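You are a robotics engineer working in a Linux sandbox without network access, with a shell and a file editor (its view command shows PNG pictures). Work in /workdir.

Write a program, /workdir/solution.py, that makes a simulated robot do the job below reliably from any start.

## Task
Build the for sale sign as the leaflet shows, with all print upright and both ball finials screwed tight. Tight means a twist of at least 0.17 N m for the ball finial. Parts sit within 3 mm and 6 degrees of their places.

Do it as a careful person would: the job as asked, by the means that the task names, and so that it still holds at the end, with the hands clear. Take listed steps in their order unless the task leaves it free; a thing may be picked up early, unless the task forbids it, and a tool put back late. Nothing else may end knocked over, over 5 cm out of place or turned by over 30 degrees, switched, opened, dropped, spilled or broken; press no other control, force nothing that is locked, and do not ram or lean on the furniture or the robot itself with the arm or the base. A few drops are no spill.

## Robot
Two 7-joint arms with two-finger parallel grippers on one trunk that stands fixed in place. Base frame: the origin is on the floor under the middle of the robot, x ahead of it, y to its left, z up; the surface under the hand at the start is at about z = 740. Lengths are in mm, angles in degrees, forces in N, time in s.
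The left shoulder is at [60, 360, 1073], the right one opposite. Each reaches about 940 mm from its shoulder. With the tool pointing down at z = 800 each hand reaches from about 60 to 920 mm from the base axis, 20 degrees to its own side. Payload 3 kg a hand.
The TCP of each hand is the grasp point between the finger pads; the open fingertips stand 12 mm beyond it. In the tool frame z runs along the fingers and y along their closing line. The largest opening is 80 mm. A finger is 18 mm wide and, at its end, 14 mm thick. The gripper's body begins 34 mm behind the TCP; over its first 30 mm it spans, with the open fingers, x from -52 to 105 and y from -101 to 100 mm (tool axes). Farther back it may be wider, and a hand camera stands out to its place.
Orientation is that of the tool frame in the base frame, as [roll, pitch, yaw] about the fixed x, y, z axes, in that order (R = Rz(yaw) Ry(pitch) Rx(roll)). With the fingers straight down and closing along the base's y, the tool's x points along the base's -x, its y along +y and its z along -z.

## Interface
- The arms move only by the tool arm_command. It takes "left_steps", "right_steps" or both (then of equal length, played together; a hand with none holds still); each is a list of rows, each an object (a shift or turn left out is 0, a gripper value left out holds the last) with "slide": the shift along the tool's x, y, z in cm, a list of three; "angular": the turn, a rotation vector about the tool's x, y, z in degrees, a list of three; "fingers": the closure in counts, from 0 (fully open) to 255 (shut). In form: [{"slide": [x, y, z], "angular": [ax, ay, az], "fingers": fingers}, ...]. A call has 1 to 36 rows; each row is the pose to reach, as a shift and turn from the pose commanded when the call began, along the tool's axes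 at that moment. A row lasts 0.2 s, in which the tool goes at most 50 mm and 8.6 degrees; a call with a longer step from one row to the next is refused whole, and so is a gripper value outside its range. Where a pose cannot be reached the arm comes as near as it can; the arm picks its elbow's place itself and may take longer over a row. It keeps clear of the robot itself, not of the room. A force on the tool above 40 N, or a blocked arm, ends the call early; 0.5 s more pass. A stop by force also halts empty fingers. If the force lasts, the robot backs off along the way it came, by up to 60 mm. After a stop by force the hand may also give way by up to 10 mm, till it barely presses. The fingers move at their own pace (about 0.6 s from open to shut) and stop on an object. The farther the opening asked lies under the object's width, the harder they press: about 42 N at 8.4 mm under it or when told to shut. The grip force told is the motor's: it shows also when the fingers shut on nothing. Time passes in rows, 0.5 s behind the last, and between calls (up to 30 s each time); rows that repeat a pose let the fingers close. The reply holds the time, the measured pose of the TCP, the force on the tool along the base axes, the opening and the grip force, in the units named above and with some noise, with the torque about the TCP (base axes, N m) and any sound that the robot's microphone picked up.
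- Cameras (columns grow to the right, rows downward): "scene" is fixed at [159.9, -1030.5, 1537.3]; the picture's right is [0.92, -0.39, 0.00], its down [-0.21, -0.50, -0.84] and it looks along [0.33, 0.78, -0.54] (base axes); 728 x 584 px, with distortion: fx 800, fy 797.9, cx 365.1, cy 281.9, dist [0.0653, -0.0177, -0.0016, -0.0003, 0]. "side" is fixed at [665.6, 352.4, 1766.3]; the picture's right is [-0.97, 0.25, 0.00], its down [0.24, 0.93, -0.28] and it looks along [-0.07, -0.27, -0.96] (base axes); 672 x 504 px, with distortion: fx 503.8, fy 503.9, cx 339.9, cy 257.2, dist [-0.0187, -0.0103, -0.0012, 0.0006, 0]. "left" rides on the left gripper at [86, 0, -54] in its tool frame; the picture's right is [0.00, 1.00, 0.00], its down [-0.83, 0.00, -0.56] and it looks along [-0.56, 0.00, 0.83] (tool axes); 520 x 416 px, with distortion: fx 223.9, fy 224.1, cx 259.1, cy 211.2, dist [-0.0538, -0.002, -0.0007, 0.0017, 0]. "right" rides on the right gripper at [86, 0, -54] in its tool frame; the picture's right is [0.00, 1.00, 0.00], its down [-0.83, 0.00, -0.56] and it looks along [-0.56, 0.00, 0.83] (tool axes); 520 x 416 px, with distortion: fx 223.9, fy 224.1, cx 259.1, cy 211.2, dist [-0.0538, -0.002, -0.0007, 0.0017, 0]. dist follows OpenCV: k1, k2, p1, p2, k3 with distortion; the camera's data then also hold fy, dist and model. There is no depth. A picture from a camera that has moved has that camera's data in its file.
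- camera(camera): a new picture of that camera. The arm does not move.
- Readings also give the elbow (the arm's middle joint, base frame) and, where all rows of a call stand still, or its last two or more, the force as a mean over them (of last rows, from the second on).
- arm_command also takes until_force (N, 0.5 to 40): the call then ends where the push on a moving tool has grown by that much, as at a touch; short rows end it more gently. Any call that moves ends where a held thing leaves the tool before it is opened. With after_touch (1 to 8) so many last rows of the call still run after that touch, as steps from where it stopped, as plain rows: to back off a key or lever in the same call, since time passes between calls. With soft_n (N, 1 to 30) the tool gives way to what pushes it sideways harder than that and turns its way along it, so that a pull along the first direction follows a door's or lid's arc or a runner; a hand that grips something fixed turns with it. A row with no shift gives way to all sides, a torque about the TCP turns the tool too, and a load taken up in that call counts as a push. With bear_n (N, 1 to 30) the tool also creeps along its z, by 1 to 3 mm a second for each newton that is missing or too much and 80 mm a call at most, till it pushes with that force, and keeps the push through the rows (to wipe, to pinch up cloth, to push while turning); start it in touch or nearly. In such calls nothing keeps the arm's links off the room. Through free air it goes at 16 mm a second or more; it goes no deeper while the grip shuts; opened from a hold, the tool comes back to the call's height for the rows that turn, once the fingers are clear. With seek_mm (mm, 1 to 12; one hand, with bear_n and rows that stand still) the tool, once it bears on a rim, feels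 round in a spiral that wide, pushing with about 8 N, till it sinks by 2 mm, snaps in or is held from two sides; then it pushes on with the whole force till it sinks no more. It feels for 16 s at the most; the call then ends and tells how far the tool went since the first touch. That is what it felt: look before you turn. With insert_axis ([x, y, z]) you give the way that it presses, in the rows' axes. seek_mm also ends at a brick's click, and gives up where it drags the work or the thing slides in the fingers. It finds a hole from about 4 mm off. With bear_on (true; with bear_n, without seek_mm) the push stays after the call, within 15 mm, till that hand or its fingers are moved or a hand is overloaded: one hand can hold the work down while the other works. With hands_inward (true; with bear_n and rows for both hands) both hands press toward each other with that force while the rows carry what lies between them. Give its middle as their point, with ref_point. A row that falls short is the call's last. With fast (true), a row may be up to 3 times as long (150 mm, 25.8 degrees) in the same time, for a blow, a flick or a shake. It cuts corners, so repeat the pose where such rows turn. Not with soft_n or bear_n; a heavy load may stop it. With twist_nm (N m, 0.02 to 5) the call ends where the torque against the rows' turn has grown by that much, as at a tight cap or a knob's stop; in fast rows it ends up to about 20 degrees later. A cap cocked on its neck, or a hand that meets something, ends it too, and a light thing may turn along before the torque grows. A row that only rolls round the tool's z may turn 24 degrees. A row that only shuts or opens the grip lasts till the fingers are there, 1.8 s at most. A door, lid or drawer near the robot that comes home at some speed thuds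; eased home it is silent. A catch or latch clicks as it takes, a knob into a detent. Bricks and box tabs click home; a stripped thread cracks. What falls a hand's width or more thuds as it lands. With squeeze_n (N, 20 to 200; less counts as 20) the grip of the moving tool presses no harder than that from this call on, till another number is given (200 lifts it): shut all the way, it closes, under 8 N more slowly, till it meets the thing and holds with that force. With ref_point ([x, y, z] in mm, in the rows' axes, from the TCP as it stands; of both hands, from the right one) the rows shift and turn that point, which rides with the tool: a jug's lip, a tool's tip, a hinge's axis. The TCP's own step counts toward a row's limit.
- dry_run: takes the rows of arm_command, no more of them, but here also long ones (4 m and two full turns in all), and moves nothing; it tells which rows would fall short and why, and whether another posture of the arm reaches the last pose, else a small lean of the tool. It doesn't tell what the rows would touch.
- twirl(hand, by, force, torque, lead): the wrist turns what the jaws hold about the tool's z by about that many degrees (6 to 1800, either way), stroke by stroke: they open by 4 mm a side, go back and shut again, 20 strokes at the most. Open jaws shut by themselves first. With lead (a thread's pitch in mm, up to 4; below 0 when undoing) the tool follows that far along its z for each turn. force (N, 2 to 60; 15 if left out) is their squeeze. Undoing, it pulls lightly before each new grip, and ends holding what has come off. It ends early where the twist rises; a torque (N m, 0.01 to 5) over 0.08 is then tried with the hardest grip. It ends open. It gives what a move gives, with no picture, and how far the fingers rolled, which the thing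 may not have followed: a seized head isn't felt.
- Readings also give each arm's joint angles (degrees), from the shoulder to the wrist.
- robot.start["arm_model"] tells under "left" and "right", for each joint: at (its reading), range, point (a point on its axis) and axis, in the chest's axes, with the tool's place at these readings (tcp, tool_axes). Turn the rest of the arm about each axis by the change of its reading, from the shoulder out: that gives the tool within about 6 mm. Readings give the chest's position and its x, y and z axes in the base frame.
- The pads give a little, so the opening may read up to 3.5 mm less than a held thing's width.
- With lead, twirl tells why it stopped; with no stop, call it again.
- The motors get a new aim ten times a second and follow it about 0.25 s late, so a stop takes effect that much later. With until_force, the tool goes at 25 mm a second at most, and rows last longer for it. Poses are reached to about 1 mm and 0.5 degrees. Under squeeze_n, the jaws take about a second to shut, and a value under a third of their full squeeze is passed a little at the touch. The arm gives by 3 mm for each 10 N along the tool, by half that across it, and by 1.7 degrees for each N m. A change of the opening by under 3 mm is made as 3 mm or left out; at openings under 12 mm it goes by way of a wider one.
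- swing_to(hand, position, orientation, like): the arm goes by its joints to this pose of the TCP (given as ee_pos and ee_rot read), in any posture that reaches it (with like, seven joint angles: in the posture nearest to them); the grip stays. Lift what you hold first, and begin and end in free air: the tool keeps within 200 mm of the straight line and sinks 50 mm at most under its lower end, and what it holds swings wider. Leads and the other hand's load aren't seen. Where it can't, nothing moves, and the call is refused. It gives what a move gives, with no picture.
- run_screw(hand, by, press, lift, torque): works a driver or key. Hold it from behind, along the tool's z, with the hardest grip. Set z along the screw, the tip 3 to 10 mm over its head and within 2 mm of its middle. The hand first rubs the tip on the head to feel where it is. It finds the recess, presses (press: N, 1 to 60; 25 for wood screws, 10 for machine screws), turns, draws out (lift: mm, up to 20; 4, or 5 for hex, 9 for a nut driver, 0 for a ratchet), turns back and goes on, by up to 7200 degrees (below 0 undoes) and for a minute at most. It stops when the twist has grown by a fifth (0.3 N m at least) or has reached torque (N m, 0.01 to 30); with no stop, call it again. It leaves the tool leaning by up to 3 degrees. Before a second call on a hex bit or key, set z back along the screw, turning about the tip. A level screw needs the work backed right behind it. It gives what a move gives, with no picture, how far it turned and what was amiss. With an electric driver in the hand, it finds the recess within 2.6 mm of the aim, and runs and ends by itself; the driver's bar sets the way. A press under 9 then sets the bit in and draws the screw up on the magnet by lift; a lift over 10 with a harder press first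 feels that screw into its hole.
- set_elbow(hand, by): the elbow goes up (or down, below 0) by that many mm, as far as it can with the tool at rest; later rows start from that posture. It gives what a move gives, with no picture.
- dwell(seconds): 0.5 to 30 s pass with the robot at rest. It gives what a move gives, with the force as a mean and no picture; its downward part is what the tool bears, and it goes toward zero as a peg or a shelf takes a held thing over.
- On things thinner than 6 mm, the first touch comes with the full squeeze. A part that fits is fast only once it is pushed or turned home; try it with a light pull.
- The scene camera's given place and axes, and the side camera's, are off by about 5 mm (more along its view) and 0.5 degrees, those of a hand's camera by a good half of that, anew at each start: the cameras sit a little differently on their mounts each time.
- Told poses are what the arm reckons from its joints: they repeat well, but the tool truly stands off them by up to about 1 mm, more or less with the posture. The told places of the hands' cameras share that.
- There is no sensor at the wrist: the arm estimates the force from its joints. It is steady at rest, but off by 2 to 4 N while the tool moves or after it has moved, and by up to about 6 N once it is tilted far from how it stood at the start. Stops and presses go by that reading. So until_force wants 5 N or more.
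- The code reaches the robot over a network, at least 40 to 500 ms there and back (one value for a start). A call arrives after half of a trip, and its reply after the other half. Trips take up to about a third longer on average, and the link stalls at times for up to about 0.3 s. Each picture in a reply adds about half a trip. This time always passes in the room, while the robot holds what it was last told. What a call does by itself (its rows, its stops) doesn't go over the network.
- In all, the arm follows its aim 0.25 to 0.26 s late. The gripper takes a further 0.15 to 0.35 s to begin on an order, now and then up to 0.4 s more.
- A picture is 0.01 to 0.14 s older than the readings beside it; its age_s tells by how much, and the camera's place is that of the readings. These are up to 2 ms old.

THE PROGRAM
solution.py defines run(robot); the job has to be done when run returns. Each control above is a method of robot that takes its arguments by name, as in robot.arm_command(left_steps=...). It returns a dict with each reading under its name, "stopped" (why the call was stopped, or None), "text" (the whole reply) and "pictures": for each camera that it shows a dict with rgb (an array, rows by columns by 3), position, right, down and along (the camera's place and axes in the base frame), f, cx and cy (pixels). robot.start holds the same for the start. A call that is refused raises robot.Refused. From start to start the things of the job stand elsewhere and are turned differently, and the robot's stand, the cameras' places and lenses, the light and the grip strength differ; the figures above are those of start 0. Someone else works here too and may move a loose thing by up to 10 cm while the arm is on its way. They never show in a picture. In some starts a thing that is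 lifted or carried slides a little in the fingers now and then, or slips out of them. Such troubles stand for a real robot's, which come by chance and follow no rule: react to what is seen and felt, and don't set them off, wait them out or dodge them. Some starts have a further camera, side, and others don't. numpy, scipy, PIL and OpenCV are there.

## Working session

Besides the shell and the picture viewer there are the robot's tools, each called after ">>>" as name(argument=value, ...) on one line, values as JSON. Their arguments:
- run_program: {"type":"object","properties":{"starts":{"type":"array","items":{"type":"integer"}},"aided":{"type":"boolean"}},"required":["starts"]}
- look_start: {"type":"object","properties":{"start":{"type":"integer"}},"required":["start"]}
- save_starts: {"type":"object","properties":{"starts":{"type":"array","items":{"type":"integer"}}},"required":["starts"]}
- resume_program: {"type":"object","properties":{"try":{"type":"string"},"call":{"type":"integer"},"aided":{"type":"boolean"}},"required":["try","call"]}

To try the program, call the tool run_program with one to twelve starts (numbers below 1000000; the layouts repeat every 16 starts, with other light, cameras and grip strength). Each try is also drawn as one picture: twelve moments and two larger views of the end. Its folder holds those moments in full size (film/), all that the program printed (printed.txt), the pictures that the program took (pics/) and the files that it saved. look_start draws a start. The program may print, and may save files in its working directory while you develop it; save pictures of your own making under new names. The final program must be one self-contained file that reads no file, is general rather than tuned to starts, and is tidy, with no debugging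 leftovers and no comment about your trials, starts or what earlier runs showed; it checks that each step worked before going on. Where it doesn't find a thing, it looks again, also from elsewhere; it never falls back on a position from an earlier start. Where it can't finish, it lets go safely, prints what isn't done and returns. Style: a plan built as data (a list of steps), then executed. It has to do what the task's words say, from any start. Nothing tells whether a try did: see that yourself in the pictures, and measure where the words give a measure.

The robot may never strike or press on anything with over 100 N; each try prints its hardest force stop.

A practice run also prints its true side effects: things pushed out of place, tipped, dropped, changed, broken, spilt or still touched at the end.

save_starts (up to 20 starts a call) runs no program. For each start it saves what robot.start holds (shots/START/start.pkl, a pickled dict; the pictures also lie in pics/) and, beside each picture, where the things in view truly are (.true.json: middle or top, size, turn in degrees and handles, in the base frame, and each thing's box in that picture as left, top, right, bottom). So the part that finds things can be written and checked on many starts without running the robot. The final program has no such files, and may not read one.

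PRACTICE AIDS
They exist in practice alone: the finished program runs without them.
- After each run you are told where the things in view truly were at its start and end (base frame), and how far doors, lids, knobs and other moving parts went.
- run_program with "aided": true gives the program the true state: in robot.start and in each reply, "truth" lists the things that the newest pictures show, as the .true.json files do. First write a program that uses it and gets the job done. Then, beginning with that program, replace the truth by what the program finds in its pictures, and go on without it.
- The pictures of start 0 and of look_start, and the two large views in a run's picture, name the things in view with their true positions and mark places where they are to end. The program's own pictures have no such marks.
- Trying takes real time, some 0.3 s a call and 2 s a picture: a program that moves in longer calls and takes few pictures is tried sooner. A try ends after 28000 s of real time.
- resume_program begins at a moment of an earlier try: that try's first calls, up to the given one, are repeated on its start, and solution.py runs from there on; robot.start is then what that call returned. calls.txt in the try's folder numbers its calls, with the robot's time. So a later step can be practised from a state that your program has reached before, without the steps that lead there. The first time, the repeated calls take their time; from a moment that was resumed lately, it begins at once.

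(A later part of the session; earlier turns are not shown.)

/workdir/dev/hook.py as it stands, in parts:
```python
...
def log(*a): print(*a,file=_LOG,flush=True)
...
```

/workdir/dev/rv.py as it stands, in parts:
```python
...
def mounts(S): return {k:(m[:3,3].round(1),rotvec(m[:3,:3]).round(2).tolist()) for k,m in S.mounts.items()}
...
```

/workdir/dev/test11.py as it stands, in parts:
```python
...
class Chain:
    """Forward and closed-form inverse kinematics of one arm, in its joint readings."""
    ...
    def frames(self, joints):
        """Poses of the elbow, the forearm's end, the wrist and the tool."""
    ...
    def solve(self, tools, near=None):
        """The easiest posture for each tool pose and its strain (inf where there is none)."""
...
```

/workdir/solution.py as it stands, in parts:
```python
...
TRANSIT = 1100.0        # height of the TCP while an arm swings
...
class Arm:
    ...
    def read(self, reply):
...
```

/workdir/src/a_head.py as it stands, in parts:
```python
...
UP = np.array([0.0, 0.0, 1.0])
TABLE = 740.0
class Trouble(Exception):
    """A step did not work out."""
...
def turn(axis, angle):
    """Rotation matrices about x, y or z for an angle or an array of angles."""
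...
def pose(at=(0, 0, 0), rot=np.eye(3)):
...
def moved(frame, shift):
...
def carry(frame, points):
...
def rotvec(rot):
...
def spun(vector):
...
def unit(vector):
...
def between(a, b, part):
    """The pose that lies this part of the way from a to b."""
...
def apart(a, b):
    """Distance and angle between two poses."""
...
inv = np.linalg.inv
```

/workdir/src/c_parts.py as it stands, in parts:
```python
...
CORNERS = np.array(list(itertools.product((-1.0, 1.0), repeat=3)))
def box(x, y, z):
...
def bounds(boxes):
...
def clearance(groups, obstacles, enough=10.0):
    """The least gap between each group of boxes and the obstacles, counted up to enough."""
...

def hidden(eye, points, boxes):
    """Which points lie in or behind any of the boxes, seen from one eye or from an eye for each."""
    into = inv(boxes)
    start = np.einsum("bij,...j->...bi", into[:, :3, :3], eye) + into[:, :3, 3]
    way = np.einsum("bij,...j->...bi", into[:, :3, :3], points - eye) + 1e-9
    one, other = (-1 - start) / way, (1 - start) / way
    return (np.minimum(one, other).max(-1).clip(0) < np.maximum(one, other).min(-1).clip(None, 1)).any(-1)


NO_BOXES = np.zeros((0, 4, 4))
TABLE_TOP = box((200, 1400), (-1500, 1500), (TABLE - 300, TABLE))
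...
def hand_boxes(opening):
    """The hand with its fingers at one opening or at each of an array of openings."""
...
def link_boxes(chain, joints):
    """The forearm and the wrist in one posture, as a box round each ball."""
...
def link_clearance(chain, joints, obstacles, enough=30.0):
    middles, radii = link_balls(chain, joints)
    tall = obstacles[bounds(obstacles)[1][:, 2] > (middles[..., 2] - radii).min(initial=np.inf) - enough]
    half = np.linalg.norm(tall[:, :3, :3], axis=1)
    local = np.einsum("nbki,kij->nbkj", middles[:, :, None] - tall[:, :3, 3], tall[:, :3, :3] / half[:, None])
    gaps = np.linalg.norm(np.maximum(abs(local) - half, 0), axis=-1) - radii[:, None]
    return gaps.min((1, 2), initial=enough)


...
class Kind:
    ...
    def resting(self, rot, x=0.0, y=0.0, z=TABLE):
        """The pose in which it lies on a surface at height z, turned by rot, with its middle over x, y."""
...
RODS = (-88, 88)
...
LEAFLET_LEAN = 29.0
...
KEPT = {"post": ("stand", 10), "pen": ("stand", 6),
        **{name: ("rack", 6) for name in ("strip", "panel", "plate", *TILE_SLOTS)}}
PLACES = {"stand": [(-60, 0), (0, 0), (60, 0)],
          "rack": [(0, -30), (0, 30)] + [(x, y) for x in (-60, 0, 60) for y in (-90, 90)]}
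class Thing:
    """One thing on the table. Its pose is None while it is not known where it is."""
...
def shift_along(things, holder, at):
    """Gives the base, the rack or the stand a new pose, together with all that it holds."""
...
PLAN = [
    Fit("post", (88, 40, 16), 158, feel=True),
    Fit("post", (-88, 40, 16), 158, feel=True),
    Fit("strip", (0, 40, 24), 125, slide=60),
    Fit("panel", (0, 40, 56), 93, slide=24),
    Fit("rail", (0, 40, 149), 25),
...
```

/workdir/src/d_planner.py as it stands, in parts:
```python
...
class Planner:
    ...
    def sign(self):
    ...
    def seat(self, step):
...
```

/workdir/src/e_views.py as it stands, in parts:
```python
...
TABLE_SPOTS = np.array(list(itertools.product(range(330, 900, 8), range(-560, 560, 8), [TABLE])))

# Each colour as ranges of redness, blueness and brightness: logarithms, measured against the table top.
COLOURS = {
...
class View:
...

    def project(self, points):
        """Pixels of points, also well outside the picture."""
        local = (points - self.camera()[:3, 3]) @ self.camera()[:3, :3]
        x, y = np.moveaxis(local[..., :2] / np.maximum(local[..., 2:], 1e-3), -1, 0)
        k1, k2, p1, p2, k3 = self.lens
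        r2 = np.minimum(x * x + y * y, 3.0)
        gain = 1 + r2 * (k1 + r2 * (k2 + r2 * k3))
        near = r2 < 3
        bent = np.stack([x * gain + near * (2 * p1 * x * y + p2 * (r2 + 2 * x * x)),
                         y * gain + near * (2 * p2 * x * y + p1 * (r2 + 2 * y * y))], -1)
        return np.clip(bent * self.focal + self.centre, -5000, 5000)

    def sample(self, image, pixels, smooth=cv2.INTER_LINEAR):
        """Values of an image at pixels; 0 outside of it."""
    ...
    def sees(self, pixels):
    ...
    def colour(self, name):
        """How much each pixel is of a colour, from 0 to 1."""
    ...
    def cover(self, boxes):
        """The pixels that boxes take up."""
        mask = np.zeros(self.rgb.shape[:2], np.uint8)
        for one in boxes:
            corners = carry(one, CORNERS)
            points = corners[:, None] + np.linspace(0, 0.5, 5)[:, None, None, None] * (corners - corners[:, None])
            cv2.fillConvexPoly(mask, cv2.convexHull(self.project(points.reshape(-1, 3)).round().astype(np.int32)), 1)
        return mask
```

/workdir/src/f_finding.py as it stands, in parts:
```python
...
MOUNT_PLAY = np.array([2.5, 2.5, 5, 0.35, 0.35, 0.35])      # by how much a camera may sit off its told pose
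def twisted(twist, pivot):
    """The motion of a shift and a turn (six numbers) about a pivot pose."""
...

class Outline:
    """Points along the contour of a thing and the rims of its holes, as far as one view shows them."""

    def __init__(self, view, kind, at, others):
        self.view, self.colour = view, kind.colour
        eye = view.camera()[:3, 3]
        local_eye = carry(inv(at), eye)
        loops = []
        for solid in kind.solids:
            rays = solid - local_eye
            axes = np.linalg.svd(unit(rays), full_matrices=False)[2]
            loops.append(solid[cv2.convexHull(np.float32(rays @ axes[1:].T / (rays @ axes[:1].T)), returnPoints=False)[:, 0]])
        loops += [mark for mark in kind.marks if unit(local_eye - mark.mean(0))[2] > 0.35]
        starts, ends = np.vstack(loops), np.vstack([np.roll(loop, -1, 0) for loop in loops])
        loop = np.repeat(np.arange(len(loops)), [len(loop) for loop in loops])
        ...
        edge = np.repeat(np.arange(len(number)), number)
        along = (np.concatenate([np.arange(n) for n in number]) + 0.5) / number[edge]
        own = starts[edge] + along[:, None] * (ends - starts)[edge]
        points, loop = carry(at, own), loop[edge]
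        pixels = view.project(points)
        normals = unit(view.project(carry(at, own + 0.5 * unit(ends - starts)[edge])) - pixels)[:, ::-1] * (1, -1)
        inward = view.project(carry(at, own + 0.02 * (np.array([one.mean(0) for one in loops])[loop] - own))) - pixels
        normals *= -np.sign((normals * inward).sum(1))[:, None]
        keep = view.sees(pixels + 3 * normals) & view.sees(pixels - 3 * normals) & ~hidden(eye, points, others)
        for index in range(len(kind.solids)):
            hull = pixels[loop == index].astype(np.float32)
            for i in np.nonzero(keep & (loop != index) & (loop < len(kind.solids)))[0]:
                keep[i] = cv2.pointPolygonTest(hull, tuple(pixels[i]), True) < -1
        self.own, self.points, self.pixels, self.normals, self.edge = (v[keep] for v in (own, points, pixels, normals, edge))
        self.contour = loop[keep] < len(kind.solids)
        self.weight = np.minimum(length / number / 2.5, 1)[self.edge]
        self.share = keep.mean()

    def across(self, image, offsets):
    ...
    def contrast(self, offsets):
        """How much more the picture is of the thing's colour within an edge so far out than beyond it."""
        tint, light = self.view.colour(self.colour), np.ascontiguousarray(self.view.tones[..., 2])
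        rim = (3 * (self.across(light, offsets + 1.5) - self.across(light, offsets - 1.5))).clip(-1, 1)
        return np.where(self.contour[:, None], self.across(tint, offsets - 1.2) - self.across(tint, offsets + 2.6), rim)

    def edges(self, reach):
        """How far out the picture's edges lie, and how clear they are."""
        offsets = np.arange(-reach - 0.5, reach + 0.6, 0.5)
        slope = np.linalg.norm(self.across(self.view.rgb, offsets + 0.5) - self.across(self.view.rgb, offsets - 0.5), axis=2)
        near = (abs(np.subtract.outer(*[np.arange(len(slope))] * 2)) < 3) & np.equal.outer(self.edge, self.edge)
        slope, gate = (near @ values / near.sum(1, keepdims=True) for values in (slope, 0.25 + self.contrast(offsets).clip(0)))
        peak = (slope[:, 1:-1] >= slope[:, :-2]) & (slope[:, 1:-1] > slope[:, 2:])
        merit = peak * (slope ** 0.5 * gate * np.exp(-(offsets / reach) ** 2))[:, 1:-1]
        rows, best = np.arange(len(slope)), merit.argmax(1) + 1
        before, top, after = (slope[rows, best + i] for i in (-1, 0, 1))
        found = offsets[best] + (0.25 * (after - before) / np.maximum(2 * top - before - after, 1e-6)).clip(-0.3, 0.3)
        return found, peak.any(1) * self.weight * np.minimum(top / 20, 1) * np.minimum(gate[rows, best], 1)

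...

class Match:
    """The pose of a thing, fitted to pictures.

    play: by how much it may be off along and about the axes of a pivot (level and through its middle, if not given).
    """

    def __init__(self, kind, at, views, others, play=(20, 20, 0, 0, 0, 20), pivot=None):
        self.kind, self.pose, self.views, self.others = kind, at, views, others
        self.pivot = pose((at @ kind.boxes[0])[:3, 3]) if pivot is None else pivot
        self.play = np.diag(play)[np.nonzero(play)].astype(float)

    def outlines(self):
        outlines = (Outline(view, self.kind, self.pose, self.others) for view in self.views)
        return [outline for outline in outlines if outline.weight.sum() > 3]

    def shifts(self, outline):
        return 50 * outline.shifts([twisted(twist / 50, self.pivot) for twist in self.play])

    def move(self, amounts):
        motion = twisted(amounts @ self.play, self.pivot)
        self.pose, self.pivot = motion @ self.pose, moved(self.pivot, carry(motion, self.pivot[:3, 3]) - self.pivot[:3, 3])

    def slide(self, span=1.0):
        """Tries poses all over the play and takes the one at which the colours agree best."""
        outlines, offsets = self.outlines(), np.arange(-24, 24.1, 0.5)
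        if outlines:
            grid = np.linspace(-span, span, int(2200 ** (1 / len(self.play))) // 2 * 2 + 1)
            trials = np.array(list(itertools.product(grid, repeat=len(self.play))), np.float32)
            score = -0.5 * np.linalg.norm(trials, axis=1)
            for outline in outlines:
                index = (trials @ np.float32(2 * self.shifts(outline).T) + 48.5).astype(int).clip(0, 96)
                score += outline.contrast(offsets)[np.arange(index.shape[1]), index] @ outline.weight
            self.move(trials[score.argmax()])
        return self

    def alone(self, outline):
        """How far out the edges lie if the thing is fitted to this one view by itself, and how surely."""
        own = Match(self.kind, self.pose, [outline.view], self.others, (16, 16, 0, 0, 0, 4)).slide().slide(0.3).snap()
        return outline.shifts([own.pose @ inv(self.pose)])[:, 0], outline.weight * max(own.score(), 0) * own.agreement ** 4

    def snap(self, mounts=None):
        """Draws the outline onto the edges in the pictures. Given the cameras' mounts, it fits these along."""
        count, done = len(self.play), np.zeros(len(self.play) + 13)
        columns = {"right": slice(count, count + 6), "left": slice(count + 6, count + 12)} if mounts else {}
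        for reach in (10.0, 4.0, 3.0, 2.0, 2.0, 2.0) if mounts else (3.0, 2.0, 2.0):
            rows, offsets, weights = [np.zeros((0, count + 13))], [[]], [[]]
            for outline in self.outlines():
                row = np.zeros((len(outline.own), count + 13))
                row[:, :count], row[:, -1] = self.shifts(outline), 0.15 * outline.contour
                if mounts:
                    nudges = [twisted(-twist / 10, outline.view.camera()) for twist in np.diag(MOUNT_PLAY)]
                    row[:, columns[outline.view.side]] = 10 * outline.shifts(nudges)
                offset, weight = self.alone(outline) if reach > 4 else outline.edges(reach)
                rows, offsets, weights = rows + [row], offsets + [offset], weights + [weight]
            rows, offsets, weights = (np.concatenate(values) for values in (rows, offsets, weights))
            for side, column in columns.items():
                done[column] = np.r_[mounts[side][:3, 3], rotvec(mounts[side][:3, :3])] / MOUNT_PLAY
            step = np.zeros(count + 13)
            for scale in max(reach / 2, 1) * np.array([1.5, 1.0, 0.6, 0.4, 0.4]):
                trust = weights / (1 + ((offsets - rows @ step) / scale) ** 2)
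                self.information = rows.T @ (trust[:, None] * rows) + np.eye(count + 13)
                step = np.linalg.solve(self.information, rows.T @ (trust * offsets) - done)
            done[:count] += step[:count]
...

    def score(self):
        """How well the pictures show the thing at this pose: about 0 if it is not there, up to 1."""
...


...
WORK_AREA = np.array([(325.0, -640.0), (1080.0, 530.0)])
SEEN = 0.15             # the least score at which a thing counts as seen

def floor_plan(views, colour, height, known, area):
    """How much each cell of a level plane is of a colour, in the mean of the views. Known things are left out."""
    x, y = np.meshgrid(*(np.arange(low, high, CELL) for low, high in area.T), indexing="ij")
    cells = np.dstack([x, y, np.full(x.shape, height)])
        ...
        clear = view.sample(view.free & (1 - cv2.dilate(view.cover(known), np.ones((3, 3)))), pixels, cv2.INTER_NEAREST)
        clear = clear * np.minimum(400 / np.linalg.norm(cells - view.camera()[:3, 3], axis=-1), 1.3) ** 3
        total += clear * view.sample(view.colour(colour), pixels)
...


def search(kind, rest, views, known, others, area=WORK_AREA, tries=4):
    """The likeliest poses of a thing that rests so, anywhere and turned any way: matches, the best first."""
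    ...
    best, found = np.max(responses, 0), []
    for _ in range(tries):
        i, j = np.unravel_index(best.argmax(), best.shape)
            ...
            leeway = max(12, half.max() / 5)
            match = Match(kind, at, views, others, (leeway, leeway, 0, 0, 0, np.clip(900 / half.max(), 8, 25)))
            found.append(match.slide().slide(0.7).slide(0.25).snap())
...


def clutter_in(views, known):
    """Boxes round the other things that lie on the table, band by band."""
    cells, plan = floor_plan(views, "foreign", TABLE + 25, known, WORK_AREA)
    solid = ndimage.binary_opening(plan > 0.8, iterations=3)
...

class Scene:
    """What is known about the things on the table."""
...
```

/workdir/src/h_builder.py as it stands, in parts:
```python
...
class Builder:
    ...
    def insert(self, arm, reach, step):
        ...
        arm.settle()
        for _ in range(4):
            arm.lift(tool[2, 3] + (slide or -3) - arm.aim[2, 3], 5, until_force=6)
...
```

```bash
cd /workdir; python3 - <<'EOF'
s=open('src/c_parts.py').read()
a,b=s.index('def hidden('),s.index('NO_BOXES =')
s=s[:a]+'''def crossings(eye, ways, boxes):
    """After how much of each way a ray from the eye is in each of the boxes; inf if it misses it."""
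    into = inv(boxes)
    start = np.einsum("bij,...j->...bi", into[:, :3, :3], eye) + into[:, :3, 3]
    way = np.einsum("bij,...j->...bi", into[:, :3, :3], ways) + 1e-9
    one, other = (-1 - start) / way, (1 - start) / way
    enters = np.minimum(one, other).max(-1).clip(0)
    return np.where(enters < np.maximum(one, other).min(-1), enters, np.inf)


def hidden(eye, points, boxes):
    """Which points lie in or behind any of the boxes."""
    return (crossings(eye, points - eye, boxes) < 1).any(-1)


def distances(points, boxes):
    """From each point to each box."""
    half = np.linalg.norm(boxes[:, :3, :3], axis=1)
    local = np.einsum("...ki,kij->...kj", points[..., None, :] - boxes[:, :3, 3], boxes[:, :3, :3] / half[:, None])
    return np.linalg.norm(np.maximum(abs(local) - half, 0), axis=-1)


'''+s[b:]
a,b=s.index("    half = np.linalg.norm(tall"),s.index("    return gaps.min((1, 2)")
s=s[:a]+"    return (distances(middles, tall) - radii[:, None]).min((1, 2), initial=enough)"+s[s.index("\n",b):]
open('src/c_parts.py','w').write(s)

s=open('src/e_views.py').read()
a,b=s.index('# Each colour as'),s.index('    def project(')
s=s[:a]+'''# A colour is a range in each of four tones. These are logarithms, measured against the table top.
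Colour = namedtuple("Colour", "red blue light cool", defaults=[(-9, 9)] * 4)
COLOURS = {
    "foreign": Colour(red=(0.06, 9)),
    "wood": Colour(red=(0.05, 0.21), blue=(-0.3, -0.06), light=(-1.2, 9)),
    "black": Colour(red=(-0.28, -0.03), blue=(0.12, 0.4), light=(-9, -0.55)),
    "grey": Colour(red=(-0.22, 0.0), blue=(0.03, 0.38), light=(-1.2, 0.25), cool=(0.2, 9)),
    "white": Colour(red=(-0.22, 0.0), blue=(0.02, 0.38), light=(-0.5, 9), cool=(0.13, 9)),
    "navy": Colour(red=(-0.4, 0.02), blue=(0.36, 9), light=(-9, 0)),
    "red": Colour(red=(0.36, 9), blue=(-0.2, 0.3)),
    "green": Colour(red=(-9, -0.2), blue=(-0.4, 0.08)),
    "teal": Colour(red=(-9, -0.32), blue=(0.1, 0.5)),
    "yellow": Colour(red=(-0.05, 0.16), blue=(-9, -0.4)),
    "gold": Colour(red=(0.02, 0.26), blue=(-1.1, -0.33), light=(-1.4, 9)),
    "orange": Colour(red=(0.22, 0.55), blue=(-9, -0.22)),
}
SOFTNESS = Colour(0.05, 0.05, 0.2, 0.06)


class View:
    """A picture of a hand camera. `mounts` holds how each camera truly sits on its hand.

    The arms' own boxes, `blinds`, are left out. Colours are measured against the table top
    between the `known` things, or, where too little of it is seen, against `table_tone`.
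    """

    def __init__(self, picture, side, mounts, blinds, known=NO_BOXES, table_tone=None):
        self.side, self.mounts, self.fix = side, mounts, np.eye(4)
        left, _, right = np.linalg.svd(np.array([picture[key] for key in ("right", "down", "along")]).T)
        self.told = pose(picture["position"], left @ right)
        self.focal = np.array([picture["f"], picture.get("fy", picture["f"])])
        self.centre = np.array([picture["cx"], picture["cy"]])
        self.lens = np.array(picture.get("dist", np.zeros(5)), float)
        self.rgb = cv2.GaussianBlur(picture["rgb"].astype(np.float32), (0, 0), 0.6)
        self.free = 1 - cv2.dilate(self.cover(blinds), np.ones((7, 7)))
        red, green, blue = np.moveaxis(np.log(self.rgb + 8), -1, 0)
        tones = np.dstack([red - green, blue - green, (red + green + blue) / 3, blue - red])
        spots = self.project(TABLE_SPOTS)
        spots = spots[self.sees(spots) & (self.sample(self.cover(known), spots) == 0)]
        self.table_tone = np.median(self.sample(tones, spots), 0) if len(spots) > 150 or table_tone is None else table_tone
        self.tones = tones - self.table_tone
        self.light = np.ascontiguousarray(self.tones[..., 2])
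        self.tones[..., 1] -= 0.2 * self.light.clip(0, 0.35)
        self.tones[..., 3] -= 0.25 * self.light.clip(-0.3, 0.35)
        self.maps = {}

    def camera(self):
        return self.fix @ self.told @ self.mounts[self.side]

    def eye(self):
        return self.camera()[:3, 3]

    def rays(self, step):
        """The lines of sight of every step-th pixel."""
        rows, columns = np.mgrid[step // 2:self.rgb.shape[0]:step, step // 2:self.rgb.shape[1]:step]
        bent = (np.dstack([columns, rows]) - self.centre) / self.focal
        straight = cv2.undistortPoints(bent.reshape(-1, 1, 2), np.eye(3), self.lens).reshape(bent.shape)
        return unit(np.dstack([straight, np.ones(rows.shape)])) @ self.camera()[:3, :3].T

'''+s[b:]
s=s.replace("local = (points - self.camera()[:3, 3]) @ self.camera()[:3, :3]","local = (points - self.eye()) @ self.camera()[:3, :3]")
s=s.replace('''            cv2.fillConvexPoly(mask, cv2.convexHull(self.project(points.reshape(-1, 3)).round().astype(np.int32)), 1)
''','''            points = points[(points - self.eye()) @ self.camera()[:3, 2] > 5]
            if len(points):
                cv2.fillConvexPoly(mask, cv2.convexHull(self.project(points).round().astype(np.int32)), 1)
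''')
open('src/e_views.py','w').write(s)

s=open('src/f_finding.py').read()
a,b=s.index('def hidden('),s.index('class Outline')
s=s[:a]+'''# Body: a kind of thing at a pose, with the boxes that may hide it.
Body = namedtuple("Body", "kind pose blinds")


'''+s[b:]
s=s.replace('''    def __init__(self, view, kind, at, others):
        self.view, self.colour = view, kind.colour
        eye = view.camera()[:3, 3]
        local_eye = carry(inv(at), eye)''','''    def __init__(self, view, kind, at, blinds, focus=None):
        self.view, self.colour = view, kind.colour
        local_eye = carry(inv(at), view.eye())''')
s=s.replace("~hidden(eye, points, others)","~hidden(view.eye(), points, blinds)")
s=s.replace('''        self.own, self.points, self.pixels, self.normals, self.edge = (v[keep] for v in (own, points, pixels, normals, edge))''','''        self.points, self.pixels, self.normals, self.edge = (values[keep] for values in (points, pixels, normals, edge))''')
s=s.replace('''        self.share = keep.mean()
''','''        if focus is not None:
            self.weight *= 0.1 + 0.9 / (1 + (distances(self.points, focus).min(-1) / 40) ** 2)
''')
a,b=s.index('        tint, light = self.view.colour'),s.index('    def edges(')
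s=s[:a]+'''        tint, light = self.view.colour(self.colour), self.view.light
        within, beyond = self.across(tint, offsets - 1.2), self.across(tint, offsets + 2.6)
        rim = (3 * (self.across(light, offsets + 1.5) - self.across(light, offsets - 1.5))).clip(-1, 1)
        return np.where(self.contour[:, None], within - beyond + within * beyond * abs(rim) / 2, rim)

'''+s[b:]
a,b=s.index('class Match:'),s.index('    def snap(')
s=s[:a]+'''class Match:
    """The pose of one body, or of several as a whole, fitted to pictures.

    play: by how much it may be off along and about the axes of a pivot (level and through its middle, if not given).
    focus: boxes near which its edges count the most.
    """

    def __init__(self, bodies, views, play, pivot=None, focus=None):
        self.bodies, self.views, self.focus = bodies, views, focus
        self.pose, self.motion, self.agreement = bodies[0].pose, np.eye(4), 0.0
        self.pivot = pose((self.pose @ bodies[0].kind.centre)[:3, 3]) if pivot is None else pivot
        self.play = np.diag(play).astype(float)

    def outlines(self):
        outlines = (Outline(view, kind, self.motion @ at, blinds, self.focus)
                    for view in self.views for kind, at, blinds in self.bodies)
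        return [outline for outline in outlines if outline.weight.sum() > 3]

    def shifts(self, outline):
        return 50 * outline.shifts([twisted(twist / 50, self.pivot) for twist in self.play])

    def move(self, amounts):
        motion = twisted(amounts @ self.play, self.pivot)
        self.pose, self.motion = motion @ self.pose, motion @ self.motion
        self.pivot = moved(self.pivot, carry(motion, self.pivot[:3, 3]) - self.pivot[:3, 3])

    def slide(self, span=1.0, axes=(0, 1, 5)):
        """Tries poses all over the play of some axes and takes the one at which the colours agree best."""
        outlines, offsets = self.outlines(), np.arange(-24, 24.1, 0.5)
        grid = np.linspace(-span, span, 13 if len(axes) > 2 else 25)
        trials = np.array(list(itertools.product(*(grid if k in axes else [0] for k in range(6)))), np.float32)
        score = -0.5 * np.linalg.norm(trials, axis=1)
        for outline in outlines:
            index = (trials @ np.float32(2 * self.shifts(outline).T) + 48.5).astype(int).clip(0, 96)
            score += outline.contrast(offsets)[np.arange(index.shape[1]), index] @ outline.weight
        self.move(trials[score.argmax()])
        return self

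    def alone(self, outline):
        """How far out the edges lie if the thing is fitted to this one view by itself, and how surely."""
        own = Match([self.bodies[0]._replace(pose=self.pose)], [outline.view], (16, 16, 0, 0, 0, 4)).slide().slide(0.3).snap()
        return outline.shifts([own.motion])[:, 0], outline.weight * max(own.score(), 0) * own.agreement ** 4

'''+s[b:]
a,b=s.index('        count, done = len(self.play)'),s.index('    def score(')
s=s[:a]+'''        done = np.zeros(19)
        columns = {"right": slice(6, 12), "left": slice(12, 18)} if mounts else {}
        for reach in (10.0, 4.0, 3.0, 2.0, 2.0, 2.0) if mounts else (3.0, 2.0, 2.0):
            rows, offsets, weights = [np.zeros((0, 19))], [[]], [[]]
            for outline in self.outlines():
                row = np.zeros((len(outline.points), 19))
                row[:, :6], row[:, -1] = self.shifts(outline), 0.15 * outline.contour
                if mounts:
                    nudges = [twisted(-twist / 10, outline.view.camera()) for twist in np.diag(MOUNT_PLAY)]
                    row[:, columns[outline.view.side]] = 10 * outline.shifts(nudges)
                offset, weight = self.alone(outline) if reach > 4 else outline.edges(reach)
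                rows, offsets, weights = rows + [row], offsets + [offset], weights + [weight]
            rows, offsets, weights = (np.concatenate(values) for values in (rows, offsets, weights))
            for side, column in columns.items():
                done[column] = np.r_[mounts[side][:3, 3], rotvec(mounts[side][:3, :3])] / MOUNT_PLAY
            step = np.zeros(19)
            for scale in max(reach / 2, 1) * np.array([1.5, 1.0, 0.6, 0.4, 0.4]):
                trust = weights / (1 + ((offsets - rows @ step) / scale) ** 2)
                step = np.linalg.solve(rows.T @ (trust[:, None] * rows) + np.eye(19), rows.T @ (trust * offsets) - done)
            done[:6] += step[:6]
            self.move(step[:6])
            for side, column in columns.items():
                mounts[side] = mounts[side] @ twisted(step[column] * MOUNT_PLAY, np.eye(4))
        self.agreement = (weights * (abs(offsets - rows @ step) < 0.8)).sum() / max(weights.sum(), 1)
        return self

'''+s[b:]
s=s.replace("cells - view.camera()[:3, 3]","cells - view.eye()")
s=s.replace("def search(kind, rest, views, known, others, area=WORK_AREA, tries=4):","def search(kind, rest, views, known):").replace("height, known, area)\n    half","height, known)\n    half").replace("range(tries)","range(4)")
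s=s.replace("def floor_plan(views, colour, height, known, area):","def floor_plan(views, colour, height, known):").replace("in area.T)","in WORK_AREA.T)").replace("TABLE + 25, known, WORK_AREA)","TABLE + 25, known)")
s=s.replace("match = Match(kind, at, views, others, (leeway","match = Match([Body(kind, at, known)], views, (leeway")
s=s[:s.index('class Scene:')]+'''# ---------------------------------------------------------------- finding a part that may lie any way

HUNTING_GROUND = np.stack(np.meshgrid(range(270, 1080, 6), range(-700, 640, 6), TABLE + np.array([3, 12, 26, 45, 75, 120, 175]),
                                      indexing="ij"), -1)
BOX_TURNS = Rotation.create_group("O").as_matrix().round()


class Clues:
    """What one view says for and against a lost part's being at some points."""

    def __init__(self, view, kind, known):
        self.view = view
        owners = [None] + [thing for thing in known for _ in thing.kind.boxes]
        depths = crossings(view.eye(), view.rays(3), np.concatenate([TABLE_TOP[None]] + [thing.boxes() for thing in known]))
        self.depth, nearest = (cv2.resize(np.float32(values), view.free.shape[::-1], interpolation=cv2.INTER_NEAREST)
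                               for values in (depths.min(-1).clip(0, 9999), depths.argmin(-1)))
        explained = np.zeros(view.free.shape, np.float32)
        for index, thing in enumerate(owners[1:], 1):
            plain = thing.name in ("base", "rack", "stand")
            cover = cv2.dilate(np.float32(nearest == index), np.ones((5, 5)))
            explained = np.maximum(explained, cover * (view.colour(thing.kind.colour) if plain else 1))
        tint = cv2.morphologyEx(cv2.blur(view.colour(kind.colour), (2, 2)), cv2.MORPH_CLOSE, np.ones((5, 5)))
        self.gain = np.float32((tint * (1 - explained) - (1 - tint)) * view.free)
        self.depth *= view.free

    def at(self, points):
        """How much speaks for each point, from -1 to 1, and how much that counts."""
        pixels, far = self.view.project(points), np.linalg.norm(points - self.view.eye(), axis=-1)
        shown = far < self.view.sample(self.depth, pixels, cv2.INTER_NEAREST) + 4
        return self.view.sample(self.gain, pixels), shown * np.minimum(350 / far, 1.6) ** 2


def likely_spots(clues, kind, count=4):
    """The points at which most speaks for a lost part."""
    total, weight = 0.0, 0.3
    for clue in clues:
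        gain, counts = clue.at(HUNTING_GROUND)
        total, weight = total + counts * gain.clip(-0.4), weight + counts
    spread = np.clip(np.sort(kind.size)[1] / 14, 1, 3)
    heat = ndimage.gaussian_filter((total / weight).clip(0) ** 2, (spread, spread, 0))
    for _ in range(count):
        spot = HUNTING_GROUND.reshape(-1, 3)[heat.argmax()]
        if heat.max() > 0.003:
            yield spot
        heat[np.linalg.norm((HUNTING_GROUND - spot)[..., :2], axis=-1) < 25 + kind.size.max() / 2] = 0


@functools.lru_cache(None)
def skin(kind):
    """Points all over a kind's box, from its middle, and the patches that they stand for as vectors along the normal."""
    points, patches = [], []
    for k, sense in itertools.product(range(3), (-1, 1)):
        cuts = np.clip(kind.size // 7, 1, 10).astype(int)
        lines = [[sense / 2] if i == k else (np.arange(cuts[i]) + 0.5) / cuts[i] - 0.5 for i in range(3)]
        face = np.array(list(itertools.product(*lines))) * kind.size
        points.append(face * (0.8, 0.8, 1) if kind.round else face)
        patches.append(np.tile(sense * np.eye(3)[k] * np.prod(kind.size) / kind.size[k] / len(face), (len(face), 1)))
    return np.vstack(points), np.vstack(patches)


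def swarm(clues, kind, spot, guesses=()):
    """The pose near a spot at which a part covers most of its colour, found by trial and refinement; and how well."""
    chance, (points, patches) = np.random.default_rng(0), skin(kind)
    clues = sorted(clues, key=lambda clue: -clue.at(spot + 10 * CORNERS)[1].sum())[:7]

    def merits(rots, places):
        merit, most = 0.0, 1e-3
        for clue in clues:
            area = np.maximum(np.einsum("nij,ni->nj", rots, unit(clue.view.eye() - places)) @ patches.T, 0)
            n, k = np.nonzero(area)
            gain, counts = clue.at(np.einsum("nij,nj->ni", rots[n], points[k]) + places[n])
            merit += np.bincount(n, area[n, k] * counts * gain, len(rots))
            most += area.sum(1) * np.minimum(350 / np.linalg.norm(clue.view.eye() - places, axis=1), 1.6) ** 2
        return merit, merit / most
    rests = turn("z", chance.uniform(0, 360, 1600)) @ BOX_TURNS[chance.integers(24, size=1600)]
    rots = np.concatenate([rests, Rotation.random(1200, random_state=0).as_matrix()])
    places = spot + chance.normal(0, 4 + kind.size.max() / 10, (len(rots), 3)) * (1, 1, 0.4)
    for guess in guesses:
        rots, places = np.r_[rots, [guess[:3, :3]] * 5], np.r_[places, [(guess @ kind.centre)[:3, 3]] * 5]
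    for stride in 0.78 ** np.arange(14):
        places[:, 2] = np.maximum(places[:, 2], TABLE + abs(rots[:, 2]) @ kind.size / 2 - 1)
        merit, share = merits(rots, places)
        best = np.argsort(-merit)[:int(10 + 70 * stride)]
        found = pose(places[best[0]], rots[best[0]]) @ inv(kind.centre), share[best[0]]
        parents = np.resize(best, 600)
        noise = stride * chance.uniform(0.2, 1, (600, 1)) * chance.normal(size=(600, 6)) * (np.arange(600) >= len(best))[:, None]
        places = places[parents] + 14 * noise[:, :3]
        rots = rots[parents] @ spun(noise[:, 3:] * np.minimum(1500 / (kind.size.sum() - kind.size), 40))
    return found


def print_agreement(kind, at, views, blinds):
    """How well the bands of ink on a part show where they should, if it has this pose."""
    total = 0.0
    for face, sense, view in itertools.product({ink.face for ink in kind.ink}, (1, -1), views):
        k = "xyz".index(face)
        across, along = {"x": (1, 2), "y": (0, 2), "z": (0, 1)}[face]
        low, high = bounds(kind.boxes[0])
        lines = [[high[i] if sense > 0 else low[i]] if i == k else np.arange(low[i] + 1.5, high[i] - 1.4) for i in range(3)]
        own = np.stack(np.meshgrid(*lines), -1).reshape(-1, 3)
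        points = carry(at, own)
        sight = view.eye() - points.mean(0)
        facing = sense * unit(sight) @ at[:3, k]
        shown = view.sees(view.project(points)) & ~hidden(view.eye(), points + 2 * sense * at[:3, k], blinds)
        if facing > 0.3 and shown.mean() > 0.3 and (face, sense) != ("z", -1):
            shade = sum(ink.shade * (abs(own[:, across]) < ink.length / 2) * (own[:, along] > ink.low) * (own[:, along] < ink.high)
                        for ink in kind.ink if ink.face == face)
            shade = 0.6 * (shade[shown] - shade[shown].mean())
            seen = view.sample(view.light, view.project(points[shown]))
            total += facing * (250 / np.linalg.norm(sight)) ** 2 * shade @ (seen - shade / 2) / len(own)
    return total


'''
open('src/f_finding.py','w').write(s)
EOF
cat > src/f_scene.py <<'EOF'
# ---------------------------------------------------------------- what is where

FREE_PLAY = (4, 4, 4, 5, 5, 5)


def misfit(kind, at, seat):
    """How far a part's middle is from where it is when seated, and by what angle it is turned."""
    return min((apart(at @ kind.centre, seat @ spin @ kind.centre) for spin in kind.turns), key=lambda off: off[1])


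class Scene:
    """What is known about the things on the table."""

    def __init__(self):
        self.things = [Thing(name, fitted=True) for name in ("base", "rod", "rod")]
        self.things += [Thing(name) for name in ["rack", "stand", "leaflet"] + [s.part for s in PLAN if isinstance(s, Fit)]]
        for thing in self.named(*KEPT):
            thing.holder = self.named(KEPT[thing.name][0])[0]
        self.base = self.things[0]
        self.mounts = {"left": np.eye(4), "right": np.eye(4)}

    def named(self, *names):
        return [thing for name in names for thing in self.things if thing.name == name]

    def known(self, *but):
        return [thing for thing in self.things if thing.pose is not None and thing not in but]

    def boxes(self, *but):
        return np.concatenate([NO_BOXES] + [thing.boxes() for thing in self.known(*but)])

    def body(self, thing, at=None):
        return Body(thing.kind, thing.pose if at is None else at, self.boxes(thing))

    def match(self, thing, views, play, at=None, pivot=None):
        return Match([self.body(thing, at)], views, play, pivot)

    def group(self, holder):
        """The base, the rack or the stand, and all that it holds."""
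        return [holder] + [thing for thing in self.known(holder) if thing.holder is holder or thing.fitted and holder.fitted]

    # ---- at the start

    def find(self, thing, views):
        """Looks for a thing that rests on the table in its usual way, and for all that it holds."""
        contents = [other for other in self.things if other.holder is thing]
        rot = {"finial": turn("y", 90), "leaflet": turn("x", LEAFLET_LEAN)}.get(thing.name, np.eye(3))
        for match in search(thing.kind, thing.kind.resting(rot), views, self.boxes()):
            if match.score() > SEEN and clearance((match.pose @ thing.kind.boxes[:1])[None], self.boxes())[0] > -5:
                thing.pose = match.pose
                if sum(self.find_kept(one, views) - SEEN for one in contents) >= 0:
                    return
                for one in thing, *contents:
                    one.pose = None

    def find_kept(self, thing, views):
        """Puts a thing in that free place of its holder at which it is seen best; returns how well."""
        holder, foot = thing.holder, KEPT[thing.name][1]
        taken = [other.pose[:2, 3] for other in self.group(holder)[1:]]
        places = [holder.pose @ pose((x, y, foot)) for x, y in PLACES[holder.name]]
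        places = [at for at in places if all(np.linalg.norm(at[:2, 3] - other) > 20 for other in taken)]
        scores = [self.match(thing, views, (2, 2, 0, 0, 0, 0), at).slide(axes=(0, 1)).score() for at in places]
        thing.pose = places[np.argmax(scores)]
        return max(scores)

    def survey(self, views, *names):
        """Looks for those of the named things that have not been found yet; returns what is still missing."""
        for thing in self.named(*names):
            if thing.pose is None:
                self.find(thing, views)
        return [thing.name for thing in self.named(*names) if thing.pose is None]

    def calibrate(self, views):
        """Fits the base and the cameras' mounts to the views together; tells whether they all agree."""
        self.mounts.update(left=np.eye(4), right=np.eye(4))
        match = self.match(self.base, views, (20, 20, 0, 0, 0, 20)).snap(self.mounts)
        self.base.pose = match.pose
        for rod, x in zip(self.named("rod"), RODS):
            rod.pose = match.pose @ pose((x, 40, 16))
        return match.agreement > 0.85

    # ---- later on

    def follow(self, holder, views):
        """Finds the base, the rack or the stand again, with all that it holds; tells whether that worked."""
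        group, guesses = self.group(holder), [holder.pose]
        for everywhere in (False, True):
            if everywhere:
                found = search(holder.kind, holder.kind.resting(np.eye(3)), views, self.boxes(*group))
                guesses = [match.pose @ spin for match in found for spin in holder.kind.turns]
            matches = []
            for guess in guesses:
                shift_along(self.things, holder, guess)
                matches.append(Match([self.body(thing) for thing in group], views, (12, 12, 0, 0, 0, 6)).slide().slide(0.25).snap())
            best = max(matches, key=Match.score, default=None)
            log('   follow',holder.name,best and (round(best.score(),2),round(best.agreement,2),best.motion[:2,3]))  #DEV
            if best and best.score() > SEEN and best.agreement > 0.6:
                shift_along(self.things, holder, best.pose)
                return True
        return False

    def shows(self, thing, views):
        """Whether the views show a thing where it is known to be."""
        return self.match(thing, views, (3, 3, 0, 0, 0, 2)).slide().score() > SEEN

    def covered(self, part):
        """Whether a fitted part is screwed on or lies under a later one."""
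        later = [thing.boxes() for thing in self.known(part) if thing.steps and PLAN.index(thing.steps[0]) > PLAN.index(part.steps[0])]
        return len(part.steps) > 1 or clearance(moved(part.boxes(), 6 * UP)[None], np.concatenate([NO_BOXES, *later]))[0] < -1

    def anchor(self, view, focus):
        """Corrects a view's camera so that it agrees with the sign, most of all near some boxes."""
        view.fix = np.eye(4)
        match = Match([self.body(thing) for thing in self.group(self.base)], [view], (2.5, 2.5, 2.5, 0.3, 0.3, 0.3),
                      pose(focus[0, :3, 3], view.camera()[:3, :3]), focus).slide(1.5, (0, 1)).snap()
        shift = carry(match.motion, focus[0, :3, 3]) - focus[0, :3, 3]
        log('   anchor',view.side,shift,'s',round(match.score(),2),round(match.agreement,2))  #DEV
        if np.linalg.norm(shift) > 5 or match.score() < SEEN / 2:
            raise Trouble("the sign is not where it was")
        view.fix = inv(match.motion)

    def in_hand(self, part, views, tool):
        """The best match for a held part, which may have slid or turned between the fingers."""
        def fitted(angle):
            at = twisted(np.array([0, 0, 0, 0, angle, 0]), tool) @ part.pose
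            match = self.match(part, views, (6, 1.5, 6, 0.5, 6, 0.5), at, tool)
            return match.slide(1.6, (0, 2, 4)).slide(1.6, (1,)).slide(0.4, (0, 2, 4)).snap()
        match = fitted(0)
        if match.score() < 2 * SEEN or match.agreement < 0.7:
            match = max([match] + [fitted(angle) for angle in (-15, 15, -30, 30, -50, 50, -70, 70)], key=Match.score)
        return match

    def closely(self, part, views, at):
        """The best match for a part near a pose, free to shift and turn in every way."""
        match = self.match(part, views, FREE_PLAY, at, at @ part.kind.centre)
        return match.slide(2, (0, 2, 4)).slide(1, (1, 3, 5)).slide(0.5, (0, 1, 2)).snap()

    def seated(self, part, views, seat):
        """Whether the views show a part in a seat."""
        match = self.closely(part, views, seat)
        off, angle = misfit(part.kind, match.pose, seat)
        angle = np.degrees(np.arccos(match.pose[2, 2].clip(-1, 1))) if part.kind.round else angle
        log('   seated',part.name,(inv(seat@part.kind.centre)@match.pose@part.kind.centre)[:3,3],round(angle,1),'s',round(match.score(),2),round(match.agreement,2))  #DEV
        return match.score() > SEEN and off < 2.4 and angle < 5

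    def traces(self, part, views, last):
        """Rough poses at which a lost part may be, the likeliest first."""
        clues = [Clues(view, part.kind, self.known(part)) for view in views]
        spots = [*likely_spots(clues, part.kind), (last @ part.kind.centre)[:3, 3]]
        found = sorted((swarm(clues, part.kind, spot, [last]) for spot in spots), key=lambda trace: -trace[1])
        log('   traces',part.name,[((at@part.kind.centre)[:3,3],round(float(share),2)) for at,share in found])  #DEV
        return [at for at, share in found if share > 0.08]

    def identify(self, part, views, rough):
        """The pose of a part as close views show it, the right way round; or None."""
        kind, blinds = part.kind, self.boxes(part)
        clues = [Clues(view, kind, self.known(part)) for view in views]
        rough, share = swarm(clues, kind, (rough @ kind.centre)[:3, 3], [rough])
        spins = [spin for spin in BOX_TURNS if abs(abs(spin) @ kind.size - kind.size).max() < 11]
        shapes = {tuple(abs(spin) @ kind.size) + (spin[2, 2] * (part.name == "finial"),): spin for spin in spins}
        matches = [self.closely(part, views, rough @ kind.centre @ pose(rot=spin) @ inv(kind.centre)) for spin in shapes.values()]
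        match = max(matches, key=lambda match: match.score() * match.agreement)
        log('   identify',part.name,round(float(share),2),[(round(m.score(),2),round(m.agreement,2)) for m in matches])  #DEV
        if share < 0.1 or match.score() < SEEN:
            return None
        spins = [np.eye(3)] + [spin for spin in spins if abs(abs(spin) @ kind.size - kind.size).max() < 5]
        ways = [match.pose @ kind.centre @ pose(rot=spin) @ inv(kind.centre) for spin in spins]
        log('   print',[round(float(print_agreement(kind,at,views,blinds))*1000) for at in ways])  #DEV
        return self.settled(part, views, max(ways, key=lambda at: print_agreement(kind, at, views, blinds)))

    def settled(self, part, views, at):
        """A measured pose, made exact if the part rests plainly on the table or on top of the base or a holder."""
        kind = part.kind
        if kind.round and abs(at[2, 2]) < 0.7:
            at = at @ pose(rot=turn("z", np.degrees(np.arctan2(at[2, 1], at[2, 0]))))
        k = abs(at[2, :3]).argmax()
        up = at[:3, k] * np.sign(at[2, k])
        level = spun(np.degrees(np.cross(up, UP))) @ at[:3, :3]
        x, y, z = (at @ kind.centre)[:3, 3]
        for height in (0, 20, 24, 28):
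            rest = kind.resting(level, x, y, TABLE + height)
            off = abs(carry(rest @ kind.boxes[0], CORNERS) - carry(at @ kind.boxes[0], CORNERS))[:, 2].max()
            if off < (3.5 if height == 0 else 1.9):
                return self.match(part, views, (2, 2, 0, 0, 0, 3), rest).snap().pose
        return at
EOF
cat > src/g_arm.py <<'EOF'


# ---------------------------------------------------------------- the arms

def counts(opening):
    return int(round(255 * (1 - opening / 80)))


def line(start, end, step=40.0):
    """Poses from start to end, no more than step apart."""
    length, angle = apart(start, end)
    rows = int(max(length / step, angle / min(8, step))) + 1
    return [between(start, end, row / rows) for row in range(1, rows + 1)]


class Arm:
    """One arm with its last readings. `aim` is the pose that it was told to hold."""

    def __init__(self, robot, side):
        self.robot, self.side, self.chain = robot, side, Chain(robot.start, side)
        self.width = None       # of the part in its fingers
        self.note(robot.start)

    def note(self, reply, path=None):
        """Takes in the reply to a move along a path; tells whether the hand got to its end."""
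        rot = Rotation.from_euler("xyz", reply[self.side + "_ee_rot"], degrees=True)
        self.at, self.stopped = pose(reply[self.side + "_ee_pos"], rot.as_matrix()), reply["stopped"]
        self.joints, self.opening = np.array(reply[self.side + "_joint angles"]), reply[self.side + "_opening"]
        arrived = bool(path) and not self.stopped and max(apart(path[-1], self.at)) < 4
        if path and "on the row's line" in reply["text"]:
            passed = np.array([at for a, b in zip([self.aim] + path, path) for at in [a] + line(a, b, 0.2)])
            self.aim = passed[np.linalg.norm(passed[:, :3, 3] - self.at[:3, 3], axis=1).argmin()]
        else:
            self.aim = path[-1] if arrived else self.at
        if self.width and ("left the tool" in reply["text"] or not self.pinches(self.width)):
            self.width = None
            raise Trouble(f"the part has slipped out of the {self.side} hand")
        return arrived

    def pinches(self, width):
        return max(width - 3.6, 1.5) < self.opening < width + 2

    def rows(self, path, opening=None):
        fingers = {} if opening is None else {"fingers": counts(opening)}
        return [{"slide": (step[:3, 3] / 10).tolist(), "angular": rotvec(step[:3, :3]).tolist(), **fingers}
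                for step in inv(self.aim) @ np.array(path)]

    def follow(self, path, opening=None, **options):
        """Moves along the poses; tells whether it got to the last."""
        return all(self.note(self.robot.arm_command(**{self.side + "_steps": self.rows(piece, opening)}, **options), piece)
                   for piece in (path[first:first + 36] for first in range(0, len(path), 36)))

    def go(self, target, step=40.0, **options):
        return self.follow(line(self.aim, target, step), **options)

    def lift(self, height, step=40.0, **options):
        return self.go(moved(self.aim, height * UP), step, **options)

    def ease_to(self, target):
        """Goes to a pose among the things, gently enough to stop at a touch."""
        if not self.go(target, until_force=14):
            raise Trouble(f"the {self.side} hand is stopped on its way")

    def land(self, target, run_up=6.0):
        """Comes down on a pose exactly, allowing for what the arm stands off its aim on such a way."""
        aim = target
        for _ in range(3):
            above = moved(aim, run_up * UP)
            if not self.follow(line(self.aim, above, 5) + line(above, aim, 2), until_force=8):
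                return
            error = target @ inv(self.at)
            if np.linalg.norm((target - self.at)[:2, 3]) < 0.3 and apart(target, self.at)[1] < 0.2:
                return
            aim = error @ aim

    def seek(self):
        """Feels round for a hole under the held part."""
        rows = self.rows([self.aim] * 2)
        self.note(self.robot.arm_command(**{self.side + "_steps": rows}, bear_n=8, seek_mm=2.5,
                                         insert_axis=(-self.aim[2, :3]).tolist()))

    def grip(self, opening):
        self.width = None
        self.follow([self.aim], opening)

    def swing(self, target, joints=None, splits=2):
        """Goes to a pose high above the table by the joints, if need be in several stages."""
        joints = self.chain.solve(target[None])[0][0] if joints is None else joints
        angles = Rotation.from_matrix(target[:3, :3]).as_euler("xyz", degrees=True)
        try:
            return self.note(self.robot.swing_to(hand=self.side, position=target[:3, 3].tolist(),
                                                 orientation=angles.tolist(), like=joints.tolist()), [target])
        except self.robot.Refused:
            half = (self.joints + joints) / 2
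            stage = self.chain.frames(half)[3]
            stage[2, 3] = max(stage[2, 3], TRANSIT)
            return splits > 0 and self.swing(stage, half, splits - 1) and self.swing(target, joints, splits - 1)

    def hand(self):
        return self.at @ hand_boxes(self.opening)

    def boxes(self):
        return np.concatenate([self.hand(), link_boxes(self.chain, self.joints)])

    def own(self, x, y, z):
        """A place on this arm's side of the table."""
        return x, y * np.sign(self.chain.shoulder[1]), z


def together(arms, paths, opening=None, **options):
    """Moves both arms at once along paths of equal length; tells whether they got to the ends."""
    reply = arms[0].robot.arm_command(**{arm.side + "_steps": arm.rows(path, opening) for arm, path in zip(arms, paths)}, **options)
    return all([arm.note(reply, path) for arm, path in zip(arms, paths)])
EOF
```

```text
(no output)
```

```bash
cd /workdir; wc -l src/*.py; for f in src/*.py; do python3 -c "import ast,sys;ast.parse(open('$f').read())" || echo BAD $f; done; tail -3 src/g_arm.py | cut -c1-150; tail -3 src/f_scene.py; grep -n "def \|^class " src/f_finding.py | tr '\n' ' ' | cut -c1-1500
```

```text
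   105 src/a_head.py
    74 src/b_kin.py
   248 src/c_parts.py
   553 src/d_planner.py
   106 src/e_views.py
   336 src/f_finding.py
   184 src/f_scene.py
   113 src/g_arm.py
   393 src/h_builder.py
  2112 total
    """Moves both arms at once along paths of equal length; tells whether they got to the ends."""
    reply = arms[0].robot.arm_command(**{arm.side + "_steps": arm.rows(path, opening) for arm, path in zip(arms, paths)}, **options)
    return all([arm.note(reply, path) for arm, path in zip(arms, paths)])
            if off < (3.5 if height == 0 else 1.9):
                return self.match(part, views, (2, 2, 0, 0, 0, 3), rest).snap().pose
        return at
8:def twisted(twist, pivot): 17:class Outline: 20:    def __init__(self, view, kind, at, blinds, focus=None): 52:    def across(self, image, offsets): 55:    def contrast(self, offsets): 62:    def edges(self, reach): 75:    def shifts(self, motions): 81:class Match: 88:    def __init__(self, bodies, views, play, pivot=None, focus=None): 94:    def outlines(self): 99:    def shifts(self, outline): 102:    def move(self, amounts): 107:    def slide(self, span=1.0, axes=(0, 1, 5)): 119:    def alone(self, outline): 124:    def snap(self, mounts=None): 152:    def score(self): 166:def floor_plan(views, colour, height, known): 180:def search(kind, rest, views, known): 210:def clutter_in(views, known): 231:class Clues: 234:    def __init__(self, view, kind, known): 249:    def at(self, points): 256:def likely_spots(clues, kind, count=4): 272:def skin(kind): 284:def swarm(clues, kind, spot, guesses=()): 289:    def merits(rots, places): 315:def print_agreement(kind, at, views, blinds): 
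```

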